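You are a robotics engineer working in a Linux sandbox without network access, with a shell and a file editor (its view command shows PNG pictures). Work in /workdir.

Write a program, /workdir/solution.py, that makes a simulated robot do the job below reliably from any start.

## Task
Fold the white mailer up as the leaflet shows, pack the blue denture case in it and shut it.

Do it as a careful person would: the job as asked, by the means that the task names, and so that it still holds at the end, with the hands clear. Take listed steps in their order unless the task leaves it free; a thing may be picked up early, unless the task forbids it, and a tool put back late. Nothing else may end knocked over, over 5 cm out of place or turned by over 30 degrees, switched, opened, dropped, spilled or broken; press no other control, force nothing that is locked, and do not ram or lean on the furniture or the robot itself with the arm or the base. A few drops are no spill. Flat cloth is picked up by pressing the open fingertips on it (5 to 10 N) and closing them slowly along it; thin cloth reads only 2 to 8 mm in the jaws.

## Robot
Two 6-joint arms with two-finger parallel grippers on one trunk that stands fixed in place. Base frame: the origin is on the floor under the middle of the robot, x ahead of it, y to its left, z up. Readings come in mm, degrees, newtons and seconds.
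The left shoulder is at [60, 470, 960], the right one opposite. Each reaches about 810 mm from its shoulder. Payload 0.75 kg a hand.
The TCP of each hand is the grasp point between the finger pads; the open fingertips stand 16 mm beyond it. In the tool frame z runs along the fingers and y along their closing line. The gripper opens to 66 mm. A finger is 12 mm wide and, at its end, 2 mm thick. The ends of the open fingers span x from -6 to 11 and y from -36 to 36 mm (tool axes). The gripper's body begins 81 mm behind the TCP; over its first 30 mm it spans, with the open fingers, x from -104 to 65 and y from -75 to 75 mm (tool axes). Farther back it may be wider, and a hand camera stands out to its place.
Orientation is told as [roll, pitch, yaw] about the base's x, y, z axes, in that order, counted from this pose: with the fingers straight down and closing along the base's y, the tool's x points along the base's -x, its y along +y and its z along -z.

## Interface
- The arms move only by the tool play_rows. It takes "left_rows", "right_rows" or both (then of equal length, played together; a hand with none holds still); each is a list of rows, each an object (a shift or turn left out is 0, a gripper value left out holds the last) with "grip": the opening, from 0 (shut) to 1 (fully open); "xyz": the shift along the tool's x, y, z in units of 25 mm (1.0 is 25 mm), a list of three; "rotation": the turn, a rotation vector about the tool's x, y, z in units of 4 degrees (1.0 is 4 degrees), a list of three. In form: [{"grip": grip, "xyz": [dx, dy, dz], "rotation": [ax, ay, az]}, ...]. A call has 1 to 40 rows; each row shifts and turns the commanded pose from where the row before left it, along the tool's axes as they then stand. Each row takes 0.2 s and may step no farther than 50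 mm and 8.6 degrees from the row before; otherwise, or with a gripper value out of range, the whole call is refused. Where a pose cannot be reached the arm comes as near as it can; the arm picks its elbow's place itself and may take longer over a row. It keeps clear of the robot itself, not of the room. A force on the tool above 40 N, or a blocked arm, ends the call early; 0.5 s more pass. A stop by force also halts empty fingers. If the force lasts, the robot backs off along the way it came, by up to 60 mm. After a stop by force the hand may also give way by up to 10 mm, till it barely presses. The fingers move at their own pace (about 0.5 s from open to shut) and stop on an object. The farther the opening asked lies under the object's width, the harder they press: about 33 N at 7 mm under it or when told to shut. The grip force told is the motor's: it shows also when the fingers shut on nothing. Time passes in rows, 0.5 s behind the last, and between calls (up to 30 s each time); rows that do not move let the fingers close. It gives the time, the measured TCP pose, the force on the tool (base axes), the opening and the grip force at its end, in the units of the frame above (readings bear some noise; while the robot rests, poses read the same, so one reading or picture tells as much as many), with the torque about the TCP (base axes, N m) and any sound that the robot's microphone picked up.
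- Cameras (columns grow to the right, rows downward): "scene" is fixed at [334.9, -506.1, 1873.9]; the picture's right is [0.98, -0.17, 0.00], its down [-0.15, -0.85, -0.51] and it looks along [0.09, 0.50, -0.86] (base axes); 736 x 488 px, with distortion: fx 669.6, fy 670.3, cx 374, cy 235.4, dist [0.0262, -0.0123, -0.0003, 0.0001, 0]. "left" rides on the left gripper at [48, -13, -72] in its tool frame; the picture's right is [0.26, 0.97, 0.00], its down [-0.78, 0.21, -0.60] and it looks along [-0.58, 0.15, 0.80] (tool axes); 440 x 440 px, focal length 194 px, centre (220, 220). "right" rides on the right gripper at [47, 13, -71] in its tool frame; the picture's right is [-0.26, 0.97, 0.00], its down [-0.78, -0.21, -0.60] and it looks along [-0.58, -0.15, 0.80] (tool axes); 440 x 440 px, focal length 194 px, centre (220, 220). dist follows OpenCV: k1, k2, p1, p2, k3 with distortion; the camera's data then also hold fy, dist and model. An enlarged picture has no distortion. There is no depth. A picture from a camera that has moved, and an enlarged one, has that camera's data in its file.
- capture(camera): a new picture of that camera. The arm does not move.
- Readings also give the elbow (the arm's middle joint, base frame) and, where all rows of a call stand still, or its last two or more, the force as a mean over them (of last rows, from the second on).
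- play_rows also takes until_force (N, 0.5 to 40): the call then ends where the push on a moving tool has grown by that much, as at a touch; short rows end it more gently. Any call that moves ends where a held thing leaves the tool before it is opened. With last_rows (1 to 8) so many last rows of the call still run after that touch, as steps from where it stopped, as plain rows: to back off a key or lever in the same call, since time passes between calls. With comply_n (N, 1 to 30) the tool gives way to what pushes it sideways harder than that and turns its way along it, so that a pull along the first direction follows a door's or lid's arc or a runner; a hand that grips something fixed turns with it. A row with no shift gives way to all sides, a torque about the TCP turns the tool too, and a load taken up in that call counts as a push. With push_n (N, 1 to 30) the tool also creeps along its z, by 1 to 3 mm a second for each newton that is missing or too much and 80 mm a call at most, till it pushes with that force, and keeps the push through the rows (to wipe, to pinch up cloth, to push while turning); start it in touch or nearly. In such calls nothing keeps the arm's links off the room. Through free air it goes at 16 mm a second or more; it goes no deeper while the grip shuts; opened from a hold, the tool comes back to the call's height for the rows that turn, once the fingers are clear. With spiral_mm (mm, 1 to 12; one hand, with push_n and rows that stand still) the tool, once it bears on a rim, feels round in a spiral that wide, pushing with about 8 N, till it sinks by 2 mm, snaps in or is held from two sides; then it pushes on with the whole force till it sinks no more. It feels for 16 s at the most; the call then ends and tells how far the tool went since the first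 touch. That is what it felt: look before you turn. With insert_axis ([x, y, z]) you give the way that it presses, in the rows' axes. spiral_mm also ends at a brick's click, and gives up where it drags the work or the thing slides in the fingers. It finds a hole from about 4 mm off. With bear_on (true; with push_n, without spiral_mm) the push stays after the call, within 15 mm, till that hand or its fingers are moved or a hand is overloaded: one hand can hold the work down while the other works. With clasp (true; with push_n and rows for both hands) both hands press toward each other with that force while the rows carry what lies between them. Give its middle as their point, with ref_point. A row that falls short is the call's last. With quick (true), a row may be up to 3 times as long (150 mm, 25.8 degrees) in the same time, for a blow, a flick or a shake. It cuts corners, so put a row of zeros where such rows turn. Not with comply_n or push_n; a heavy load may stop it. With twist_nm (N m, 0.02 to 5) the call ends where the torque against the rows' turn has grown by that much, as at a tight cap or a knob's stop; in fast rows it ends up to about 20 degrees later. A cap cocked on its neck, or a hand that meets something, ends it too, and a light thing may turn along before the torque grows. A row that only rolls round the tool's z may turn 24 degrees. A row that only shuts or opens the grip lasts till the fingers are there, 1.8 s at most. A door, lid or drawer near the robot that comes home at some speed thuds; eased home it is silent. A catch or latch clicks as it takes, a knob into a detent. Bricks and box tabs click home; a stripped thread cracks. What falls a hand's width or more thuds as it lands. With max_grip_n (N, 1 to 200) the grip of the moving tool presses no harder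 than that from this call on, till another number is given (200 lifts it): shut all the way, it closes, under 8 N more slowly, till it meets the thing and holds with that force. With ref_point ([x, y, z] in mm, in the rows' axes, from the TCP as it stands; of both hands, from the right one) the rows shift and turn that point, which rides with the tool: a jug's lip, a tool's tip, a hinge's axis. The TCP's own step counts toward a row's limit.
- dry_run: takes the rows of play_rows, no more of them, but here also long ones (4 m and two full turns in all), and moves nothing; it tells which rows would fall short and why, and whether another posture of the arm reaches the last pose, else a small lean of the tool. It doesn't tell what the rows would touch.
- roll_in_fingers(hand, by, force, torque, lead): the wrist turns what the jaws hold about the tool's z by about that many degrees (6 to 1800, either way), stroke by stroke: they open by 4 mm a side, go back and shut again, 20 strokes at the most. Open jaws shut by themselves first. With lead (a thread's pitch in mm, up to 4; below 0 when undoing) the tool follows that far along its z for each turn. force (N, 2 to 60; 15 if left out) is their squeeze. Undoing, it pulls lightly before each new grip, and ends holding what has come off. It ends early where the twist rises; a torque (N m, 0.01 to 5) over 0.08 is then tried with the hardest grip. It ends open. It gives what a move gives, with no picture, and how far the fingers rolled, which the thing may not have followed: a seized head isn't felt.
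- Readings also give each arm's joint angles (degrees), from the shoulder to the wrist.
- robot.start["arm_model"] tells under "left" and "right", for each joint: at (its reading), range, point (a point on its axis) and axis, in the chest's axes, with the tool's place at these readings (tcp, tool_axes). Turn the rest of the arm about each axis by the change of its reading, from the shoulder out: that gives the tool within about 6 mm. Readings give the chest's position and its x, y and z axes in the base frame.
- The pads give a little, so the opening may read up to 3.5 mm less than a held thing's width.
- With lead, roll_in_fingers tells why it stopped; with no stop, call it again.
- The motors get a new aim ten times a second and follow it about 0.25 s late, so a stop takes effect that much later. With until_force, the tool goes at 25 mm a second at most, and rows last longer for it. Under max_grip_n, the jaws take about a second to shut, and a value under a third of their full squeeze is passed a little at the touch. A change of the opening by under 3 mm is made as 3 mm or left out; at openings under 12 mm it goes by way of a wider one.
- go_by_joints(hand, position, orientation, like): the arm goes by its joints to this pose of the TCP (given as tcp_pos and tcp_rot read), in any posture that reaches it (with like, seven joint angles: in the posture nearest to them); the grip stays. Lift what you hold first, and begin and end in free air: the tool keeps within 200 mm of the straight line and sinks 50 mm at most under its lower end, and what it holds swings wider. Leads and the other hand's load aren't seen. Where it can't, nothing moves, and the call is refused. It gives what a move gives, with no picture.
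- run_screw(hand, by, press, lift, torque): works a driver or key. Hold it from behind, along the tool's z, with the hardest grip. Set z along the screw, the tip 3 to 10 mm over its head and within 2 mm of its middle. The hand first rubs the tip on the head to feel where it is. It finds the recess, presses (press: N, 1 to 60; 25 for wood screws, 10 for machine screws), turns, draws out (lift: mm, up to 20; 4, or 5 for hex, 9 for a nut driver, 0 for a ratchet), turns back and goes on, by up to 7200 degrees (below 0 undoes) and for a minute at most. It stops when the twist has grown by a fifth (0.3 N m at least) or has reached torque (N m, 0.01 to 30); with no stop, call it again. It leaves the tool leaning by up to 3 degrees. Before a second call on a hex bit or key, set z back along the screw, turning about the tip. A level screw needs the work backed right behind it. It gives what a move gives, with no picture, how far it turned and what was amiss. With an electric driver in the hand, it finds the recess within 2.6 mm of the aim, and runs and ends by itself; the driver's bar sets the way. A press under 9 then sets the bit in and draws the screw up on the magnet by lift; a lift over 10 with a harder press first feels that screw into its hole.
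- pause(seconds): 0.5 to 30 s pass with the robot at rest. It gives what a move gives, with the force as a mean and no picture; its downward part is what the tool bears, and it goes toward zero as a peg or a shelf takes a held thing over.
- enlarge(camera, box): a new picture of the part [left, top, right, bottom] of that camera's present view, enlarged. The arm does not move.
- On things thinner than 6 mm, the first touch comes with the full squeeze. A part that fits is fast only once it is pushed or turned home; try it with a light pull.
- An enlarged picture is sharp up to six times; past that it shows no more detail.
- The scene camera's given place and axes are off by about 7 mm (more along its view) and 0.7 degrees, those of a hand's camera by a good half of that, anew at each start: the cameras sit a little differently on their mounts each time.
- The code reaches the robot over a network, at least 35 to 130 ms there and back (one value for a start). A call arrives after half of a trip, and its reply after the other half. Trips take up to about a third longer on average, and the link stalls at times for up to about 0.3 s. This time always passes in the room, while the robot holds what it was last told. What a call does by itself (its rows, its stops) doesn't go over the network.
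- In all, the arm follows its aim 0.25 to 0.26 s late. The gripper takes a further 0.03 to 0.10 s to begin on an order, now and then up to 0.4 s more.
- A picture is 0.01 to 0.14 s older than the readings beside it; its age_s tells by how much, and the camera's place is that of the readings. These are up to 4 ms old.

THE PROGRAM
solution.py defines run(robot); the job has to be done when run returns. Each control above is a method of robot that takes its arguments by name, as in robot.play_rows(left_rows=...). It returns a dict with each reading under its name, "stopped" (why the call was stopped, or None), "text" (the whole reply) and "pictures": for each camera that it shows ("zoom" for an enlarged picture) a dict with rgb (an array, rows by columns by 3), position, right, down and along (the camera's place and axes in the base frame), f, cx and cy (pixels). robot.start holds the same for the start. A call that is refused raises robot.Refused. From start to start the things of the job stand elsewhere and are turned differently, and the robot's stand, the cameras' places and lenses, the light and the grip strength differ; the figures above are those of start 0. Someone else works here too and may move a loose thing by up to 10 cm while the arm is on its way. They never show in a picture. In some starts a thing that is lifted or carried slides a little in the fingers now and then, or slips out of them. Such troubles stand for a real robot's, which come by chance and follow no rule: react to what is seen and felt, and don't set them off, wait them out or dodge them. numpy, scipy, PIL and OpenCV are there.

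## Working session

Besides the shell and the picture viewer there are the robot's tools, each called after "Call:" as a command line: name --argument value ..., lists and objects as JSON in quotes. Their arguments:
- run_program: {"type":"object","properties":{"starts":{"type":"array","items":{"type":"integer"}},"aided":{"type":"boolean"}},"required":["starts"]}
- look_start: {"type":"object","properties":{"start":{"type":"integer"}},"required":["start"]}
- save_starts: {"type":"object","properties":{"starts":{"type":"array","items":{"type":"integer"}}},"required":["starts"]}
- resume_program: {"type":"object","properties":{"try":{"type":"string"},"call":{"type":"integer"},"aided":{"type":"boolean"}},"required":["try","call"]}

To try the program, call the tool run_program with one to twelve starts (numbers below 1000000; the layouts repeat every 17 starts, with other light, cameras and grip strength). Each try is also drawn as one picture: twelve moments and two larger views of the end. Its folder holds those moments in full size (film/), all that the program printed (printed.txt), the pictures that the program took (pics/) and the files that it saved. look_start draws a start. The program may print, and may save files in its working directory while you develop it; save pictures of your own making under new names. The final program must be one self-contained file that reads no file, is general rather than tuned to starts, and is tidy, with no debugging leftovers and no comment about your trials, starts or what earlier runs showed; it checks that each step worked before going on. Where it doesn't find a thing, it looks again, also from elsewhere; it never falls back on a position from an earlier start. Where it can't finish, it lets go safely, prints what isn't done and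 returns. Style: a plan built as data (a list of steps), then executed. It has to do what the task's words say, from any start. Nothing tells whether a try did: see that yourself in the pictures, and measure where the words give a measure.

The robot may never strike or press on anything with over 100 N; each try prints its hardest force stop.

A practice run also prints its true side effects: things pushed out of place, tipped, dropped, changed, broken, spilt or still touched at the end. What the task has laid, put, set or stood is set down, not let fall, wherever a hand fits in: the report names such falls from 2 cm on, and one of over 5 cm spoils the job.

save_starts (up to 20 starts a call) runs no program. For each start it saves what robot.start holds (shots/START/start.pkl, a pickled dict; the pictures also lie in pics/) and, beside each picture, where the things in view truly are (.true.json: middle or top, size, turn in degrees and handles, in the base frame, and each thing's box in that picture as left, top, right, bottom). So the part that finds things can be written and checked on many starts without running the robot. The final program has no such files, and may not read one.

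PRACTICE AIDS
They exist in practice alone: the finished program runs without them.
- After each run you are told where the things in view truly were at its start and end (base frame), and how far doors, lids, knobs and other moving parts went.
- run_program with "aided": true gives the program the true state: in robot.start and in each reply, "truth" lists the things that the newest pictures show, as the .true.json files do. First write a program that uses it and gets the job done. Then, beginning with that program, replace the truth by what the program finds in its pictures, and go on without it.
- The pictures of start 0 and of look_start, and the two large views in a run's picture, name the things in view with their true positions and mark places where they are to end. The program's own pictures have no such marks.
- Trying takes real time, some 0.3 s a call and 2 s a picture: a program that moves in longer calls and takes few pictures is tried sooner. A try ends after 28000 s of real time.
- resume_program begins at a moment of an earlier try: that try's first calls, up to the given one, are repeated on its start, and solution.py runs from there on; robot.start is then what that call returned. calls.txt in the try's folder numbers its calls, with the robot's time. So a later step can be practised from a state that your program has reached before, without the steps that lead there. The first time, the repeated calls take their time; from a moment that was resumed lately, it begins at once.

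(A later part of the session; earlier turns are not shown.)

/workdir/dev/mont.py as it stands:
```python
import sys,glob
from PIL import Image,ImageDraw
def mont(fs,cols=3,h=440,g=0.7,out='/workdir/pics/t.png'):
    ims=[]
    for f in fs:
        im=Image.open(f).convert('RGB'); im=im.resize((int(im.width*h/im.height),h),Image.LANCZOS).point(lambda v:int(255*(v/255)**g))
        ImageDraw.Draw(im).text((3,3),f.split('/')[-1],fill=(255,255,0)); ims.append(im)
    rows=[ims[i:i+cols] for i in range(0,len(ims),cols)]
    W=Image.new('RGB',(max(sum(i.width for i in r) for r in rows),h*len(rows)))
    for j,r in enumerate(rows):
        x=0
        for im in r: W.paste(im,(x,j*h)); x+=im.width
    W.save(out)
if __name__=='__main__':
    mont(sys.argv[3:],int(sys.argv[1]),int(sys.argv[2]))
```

View /workdir/pics/before_shut_078.png

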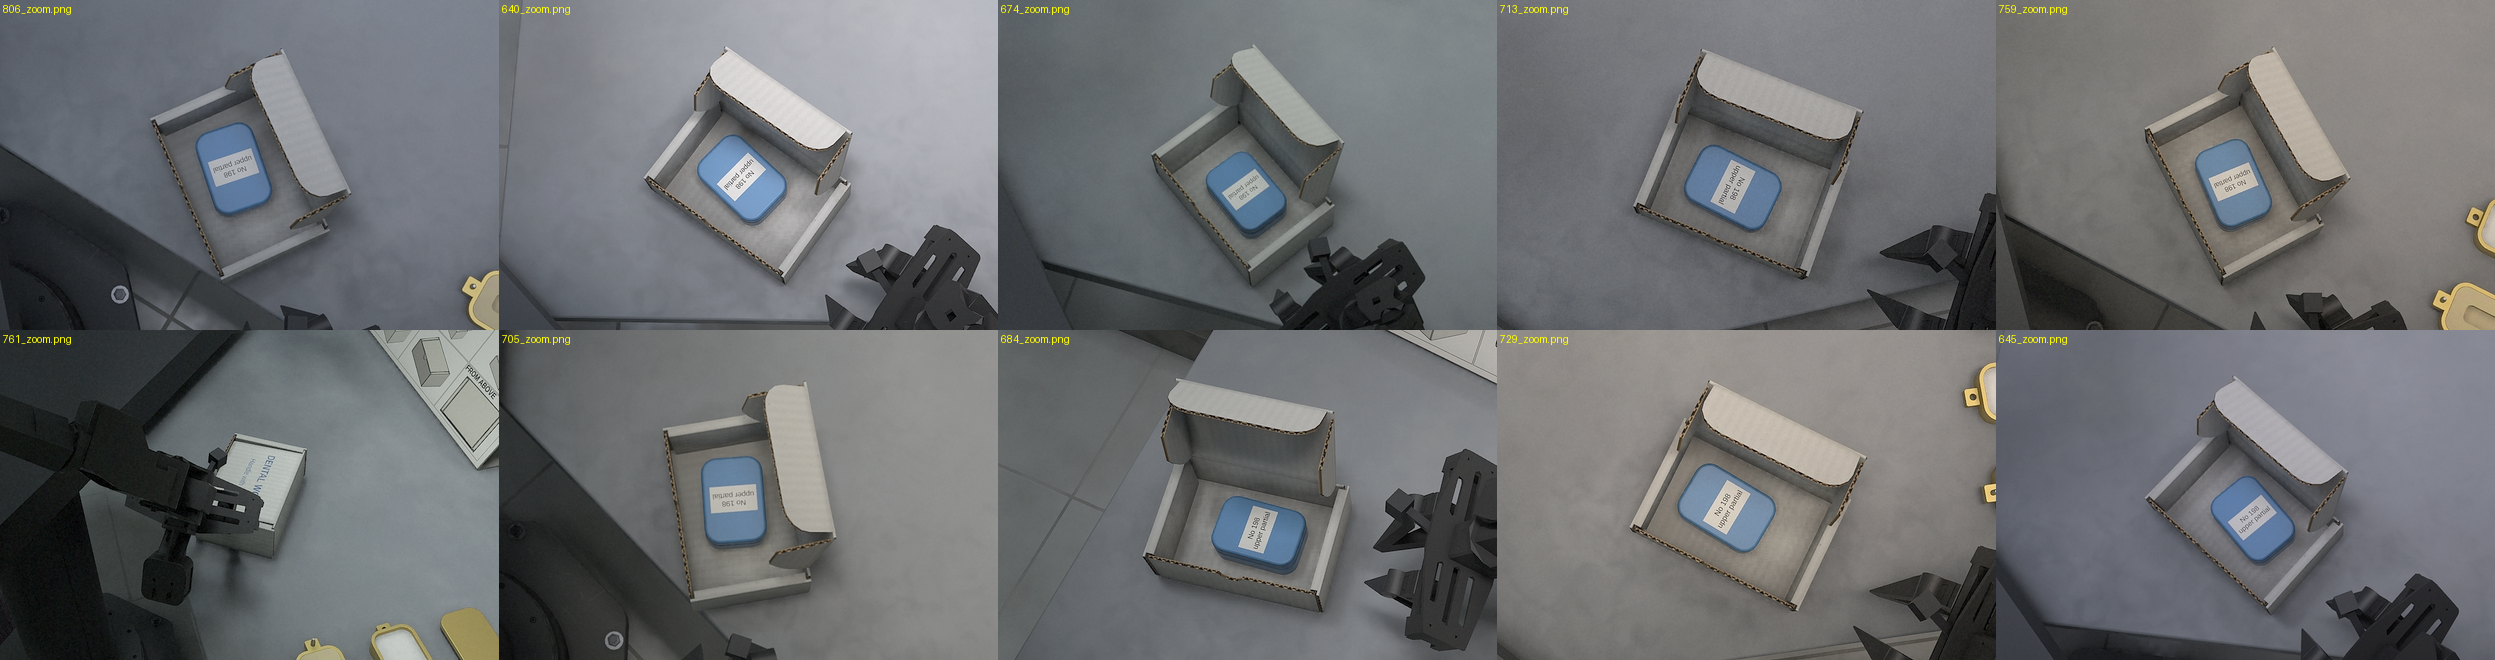

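View /workdir/pics/after_shut_078.png

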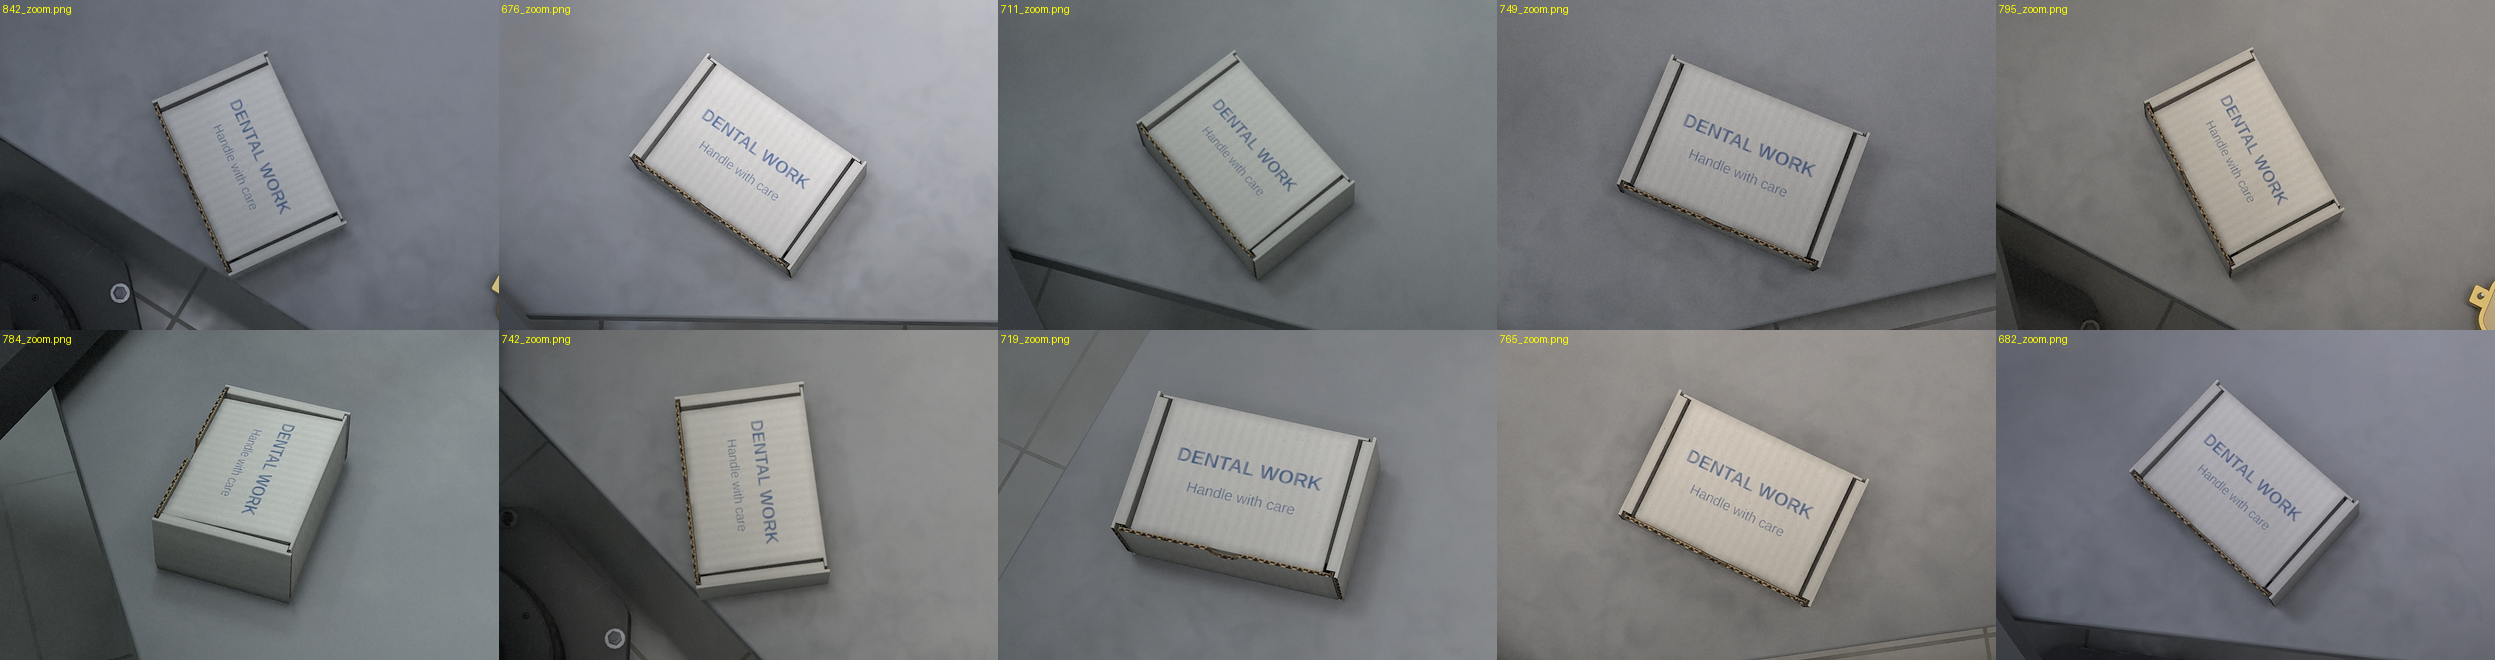

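```bash
cd /workdir && ls runs/078_start3005 && head -5 runs/078_start3005/calls.txt && for s in 3000 3001 3002 3003 3004 3005 3006 3007 3008 3009; do echo "$s: $(grep -c -i -E 'thud|slip|left the|leaves|stopped|refus|blocked' runs/078_start$s/calls.txt) lines; pauses $(grep -c pause runs/078_start$s/calls.txt); zooms $(ls runs/078_start$s/pics/*zoom.png | wc -l)"; done; F="$(ls runs/078_start3005/pics/*zoom.png | tail -8)"; python3 dev/mont.py 4 330 $F; cmp solution.py final_v3.py && echo same
```

```text
calls.txt
film
film.png
pics
printed.txt
solution.py
1 1.4 s go_by_joints
2 3.6 s go_by_joints
3 3.7 s capture
4 4.8 s enlarge
5 10.5 s play_rows
3000: 0 lines; pauses 10; zooms 95
3001: 0 lines; pauses 10; zooms 67
3002: 0 lines; pauses 10; zooms 73
3003: 0 lines; pauses 10; zooms 78
3004: 0 lines; pauses 10; zooms 86
3005: 0 lines; pauses 10; zooms 83
3006: 0 lines; pauses 11; zooms 78
3007: 0 lines; pauses 10; zooms 83
3008: 0 lines; pauses 10; zooms 81
3009: 0 lines; pauses 10; zooms 69
same
```

View /workdir/runs/078_start3000/film.png

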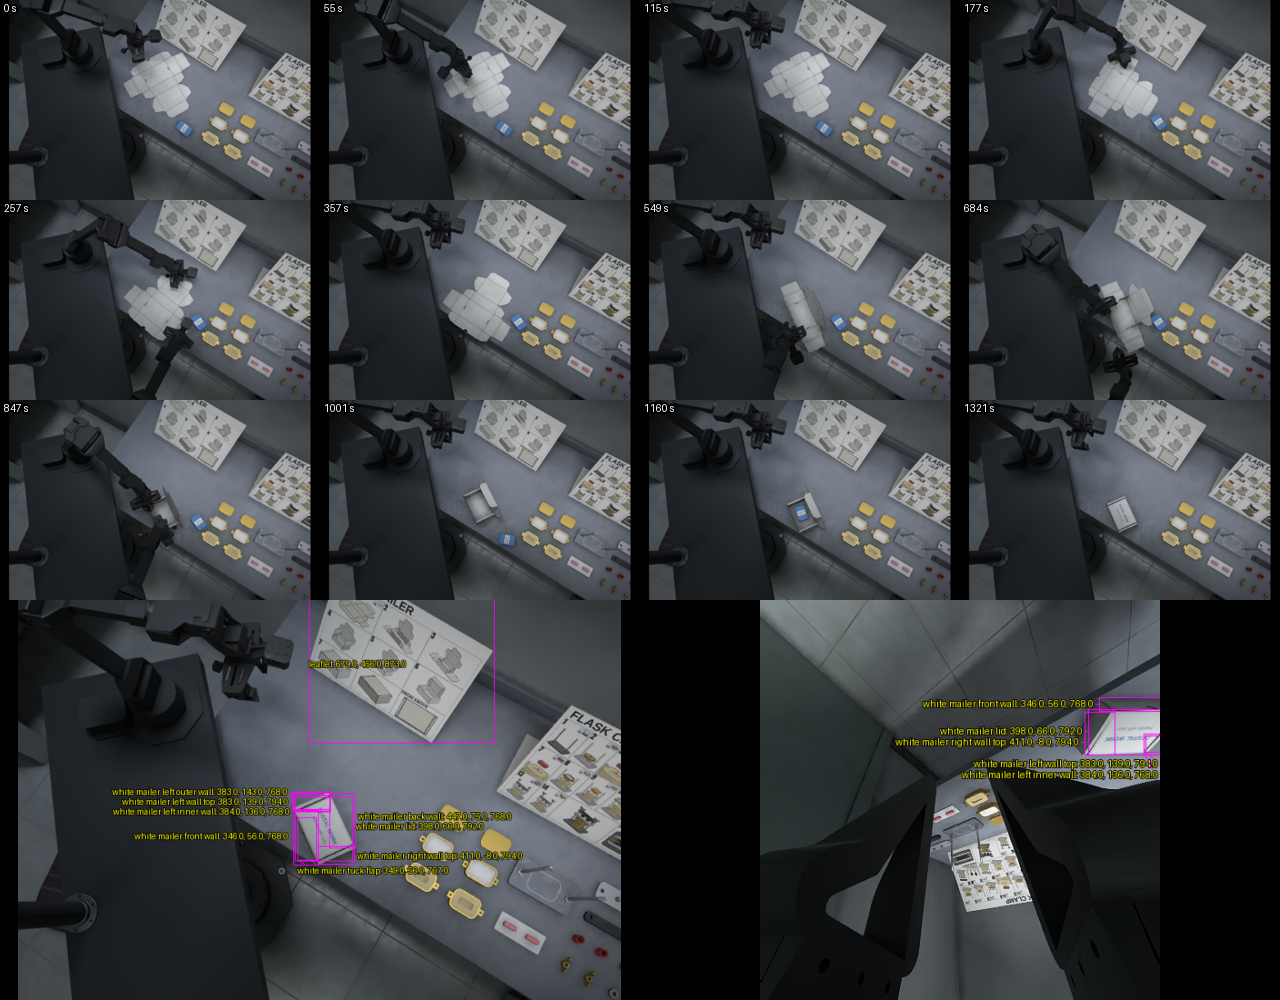

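View /workdir/pics/t.png

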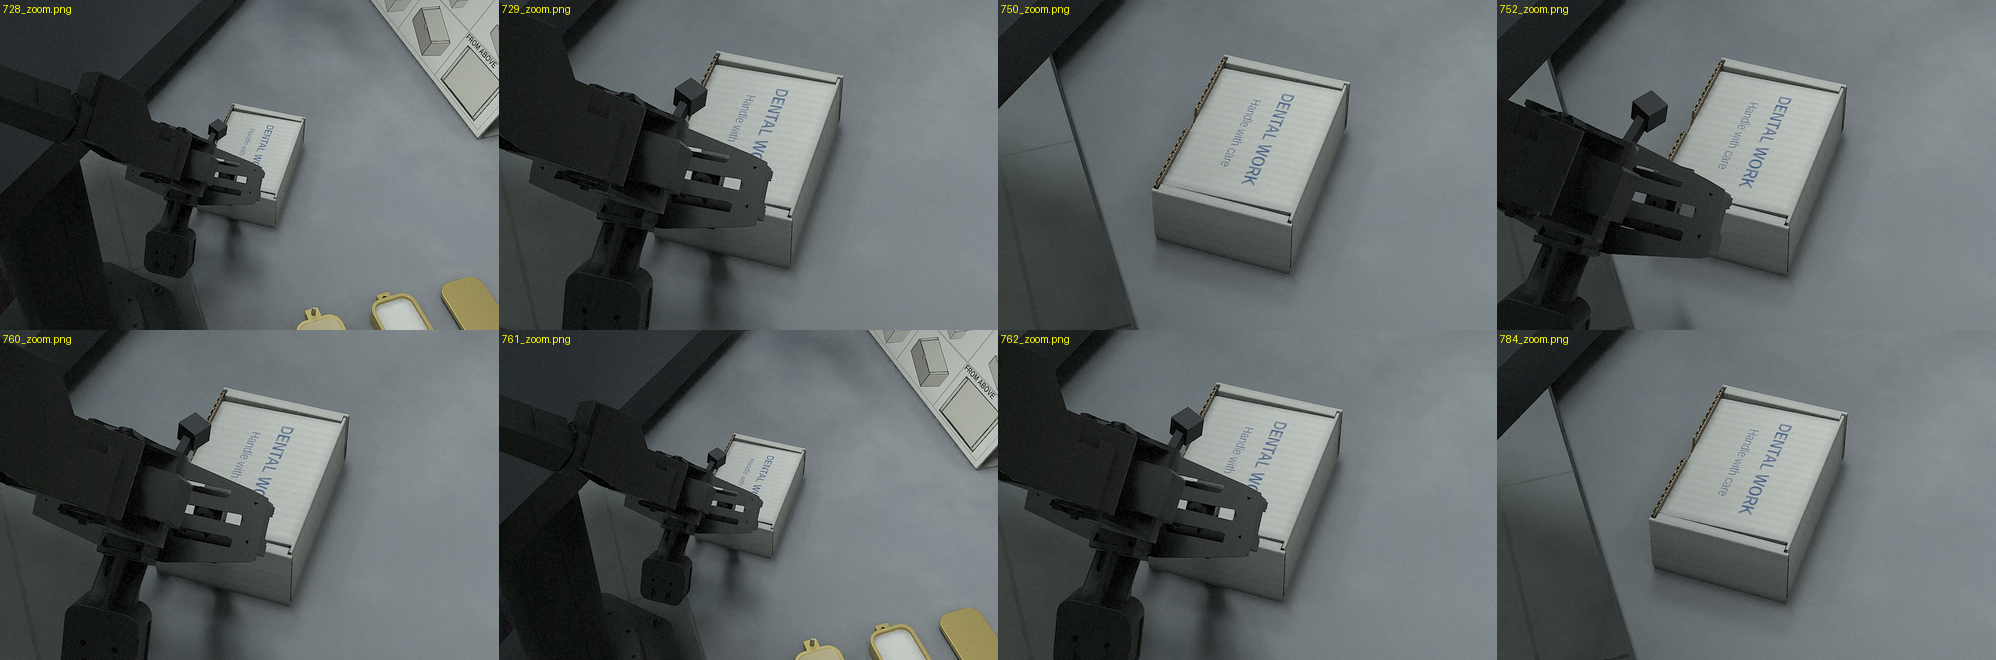

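```bash
cd /workdir && for s in 3006 3003; do echo $s; grep pause runs/078_start$s/calls.txt | tr '\n' ';'; echo; done; ls runs/078_start3006/pics | grep zoom | tr '\n' ' '
```

```text
3006
167 322.7 s pause;199 384.1 s pause;220 438.7 s pause;263 514.7 s pause;282 551.1 s pause;314 608.2 s pause;335 644.5 s pause;479 886.6 s pause;615 1102.4 s pause;650 1161.2 s pause;680 1207.7 s pause;
3003
171 306.9 s pause;204 367.1 s pause;226 420.8 s pause;269 496.2 s pause;289 532.9 s pause;320 587.4 s pause;340 622.5 s pause;492 865.6 s pause;624 1058.0 s pause;656 1115.0 s pause;
004_zoom.json 004_zoom.png 040_zoom.json 040_zoom.png 072_zoom.json 072_zoom.png 074_zoom.json 074_zoom.png 076_zoom.json 076_zoom.png 088_zoom.json 088_zoom.png 090_zoom.json 090_zoom.png 092_zoom.json 092_zoom.png 102_zoom.json 102_zoom.png 113_zoom.json 113_zoom.png 115_zoom.json 115_zoom.png 117_zoom.json 117_zoom.png 127_zoom.json 127_zoom.png 135_zoom.json 135_zoom.png 137_zoom.json 137_zoom.png 155_zoom.json 155_zoom.png 172_zoom.json 172_zoom.png 173_zoom.json 173_zoom.png 175_zoom.json 175_zoom.png 177_zoom.json 177_zoom.png 201_zoom.json 201_zoom.png 204_zoom.json 204_zoom.png 209_zoom.json 209_zoom.png 236_zoom.json 236_zoom.png 238_zoom.json 238_zoom.png 259_zoom.json 259_zoom.png 261_zoom.json 261_zoom.png 267_zoom.json 267_zoom.png 272_zoom.json 272_zoom.png 274_zoom.json 274_zoom.png 282_zoom.json 282_zoom.png 303_zoom.json 303_zoom.png 326_zoom.json 326_zoom.png 329_zoom.json 329_zoom.png 336_zoom.json 336_zoom.png 357_zoom.json 357_zoom.png 382_zoom.json 382_zoom.png 384_zoom.json 384_zoom.png 405_zoom.json 405_zoom.png 428_zoom.json 428_zoom.png 440_zoom.json 440_zoom.png 443_zoom.json 443_zoom.png 455_zoom.json 455_zoom.png 477_zoom.json 477_zoom.png 490_zoom.json 490_zoom.png 492_zoom.json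 492_zoom.png 502_zoom.json 502_zoom.png 504_zoom.json 504_zoom.png 510_zoom.json 510_zoom.png 532_zoom.json 532_zoom.png 534_zoom.json 534_zoom.png 550_zoom.json 550_zoom.png 552_zoom.json 552_zoom.png 554_zoom.json 554_zoom.png 559_zoom.json 559_zoom.png 564_zoom.json 564_zoom.png 579_zoom.json 579_zoom.png 581_zoom.json 581_zoom.png 591_zoom.json 591_zoom.png 598_zoom.json 598_zoom.png 600_zoom.json 600_zoom.png 602_zoom.json 602_zoom.png 619_zoom.json 619_zoom.png 621_zoom.json 621_zoom.png 623_zoom.json 623_zoom.png 629_zoom.json 629_zoom.png 634_zoom.json 634_zoom.png 636_zoom.json 636_zoom.png 638_zoom.json 638_zoom.png 645_zoom.json 645_zoom.png 667_zoom.json 667_zoom.png 669_zoom.json 669_zoom.png 671_zoom.json 671_zoom.png 678_zoom.json 678_zoom.png 702_zoom.json 702_zoom.png 705_zoom.json 705_zoom.png 711_zoom.json 711_zoom.png 742_zoom.json 742_zoom.png 
```

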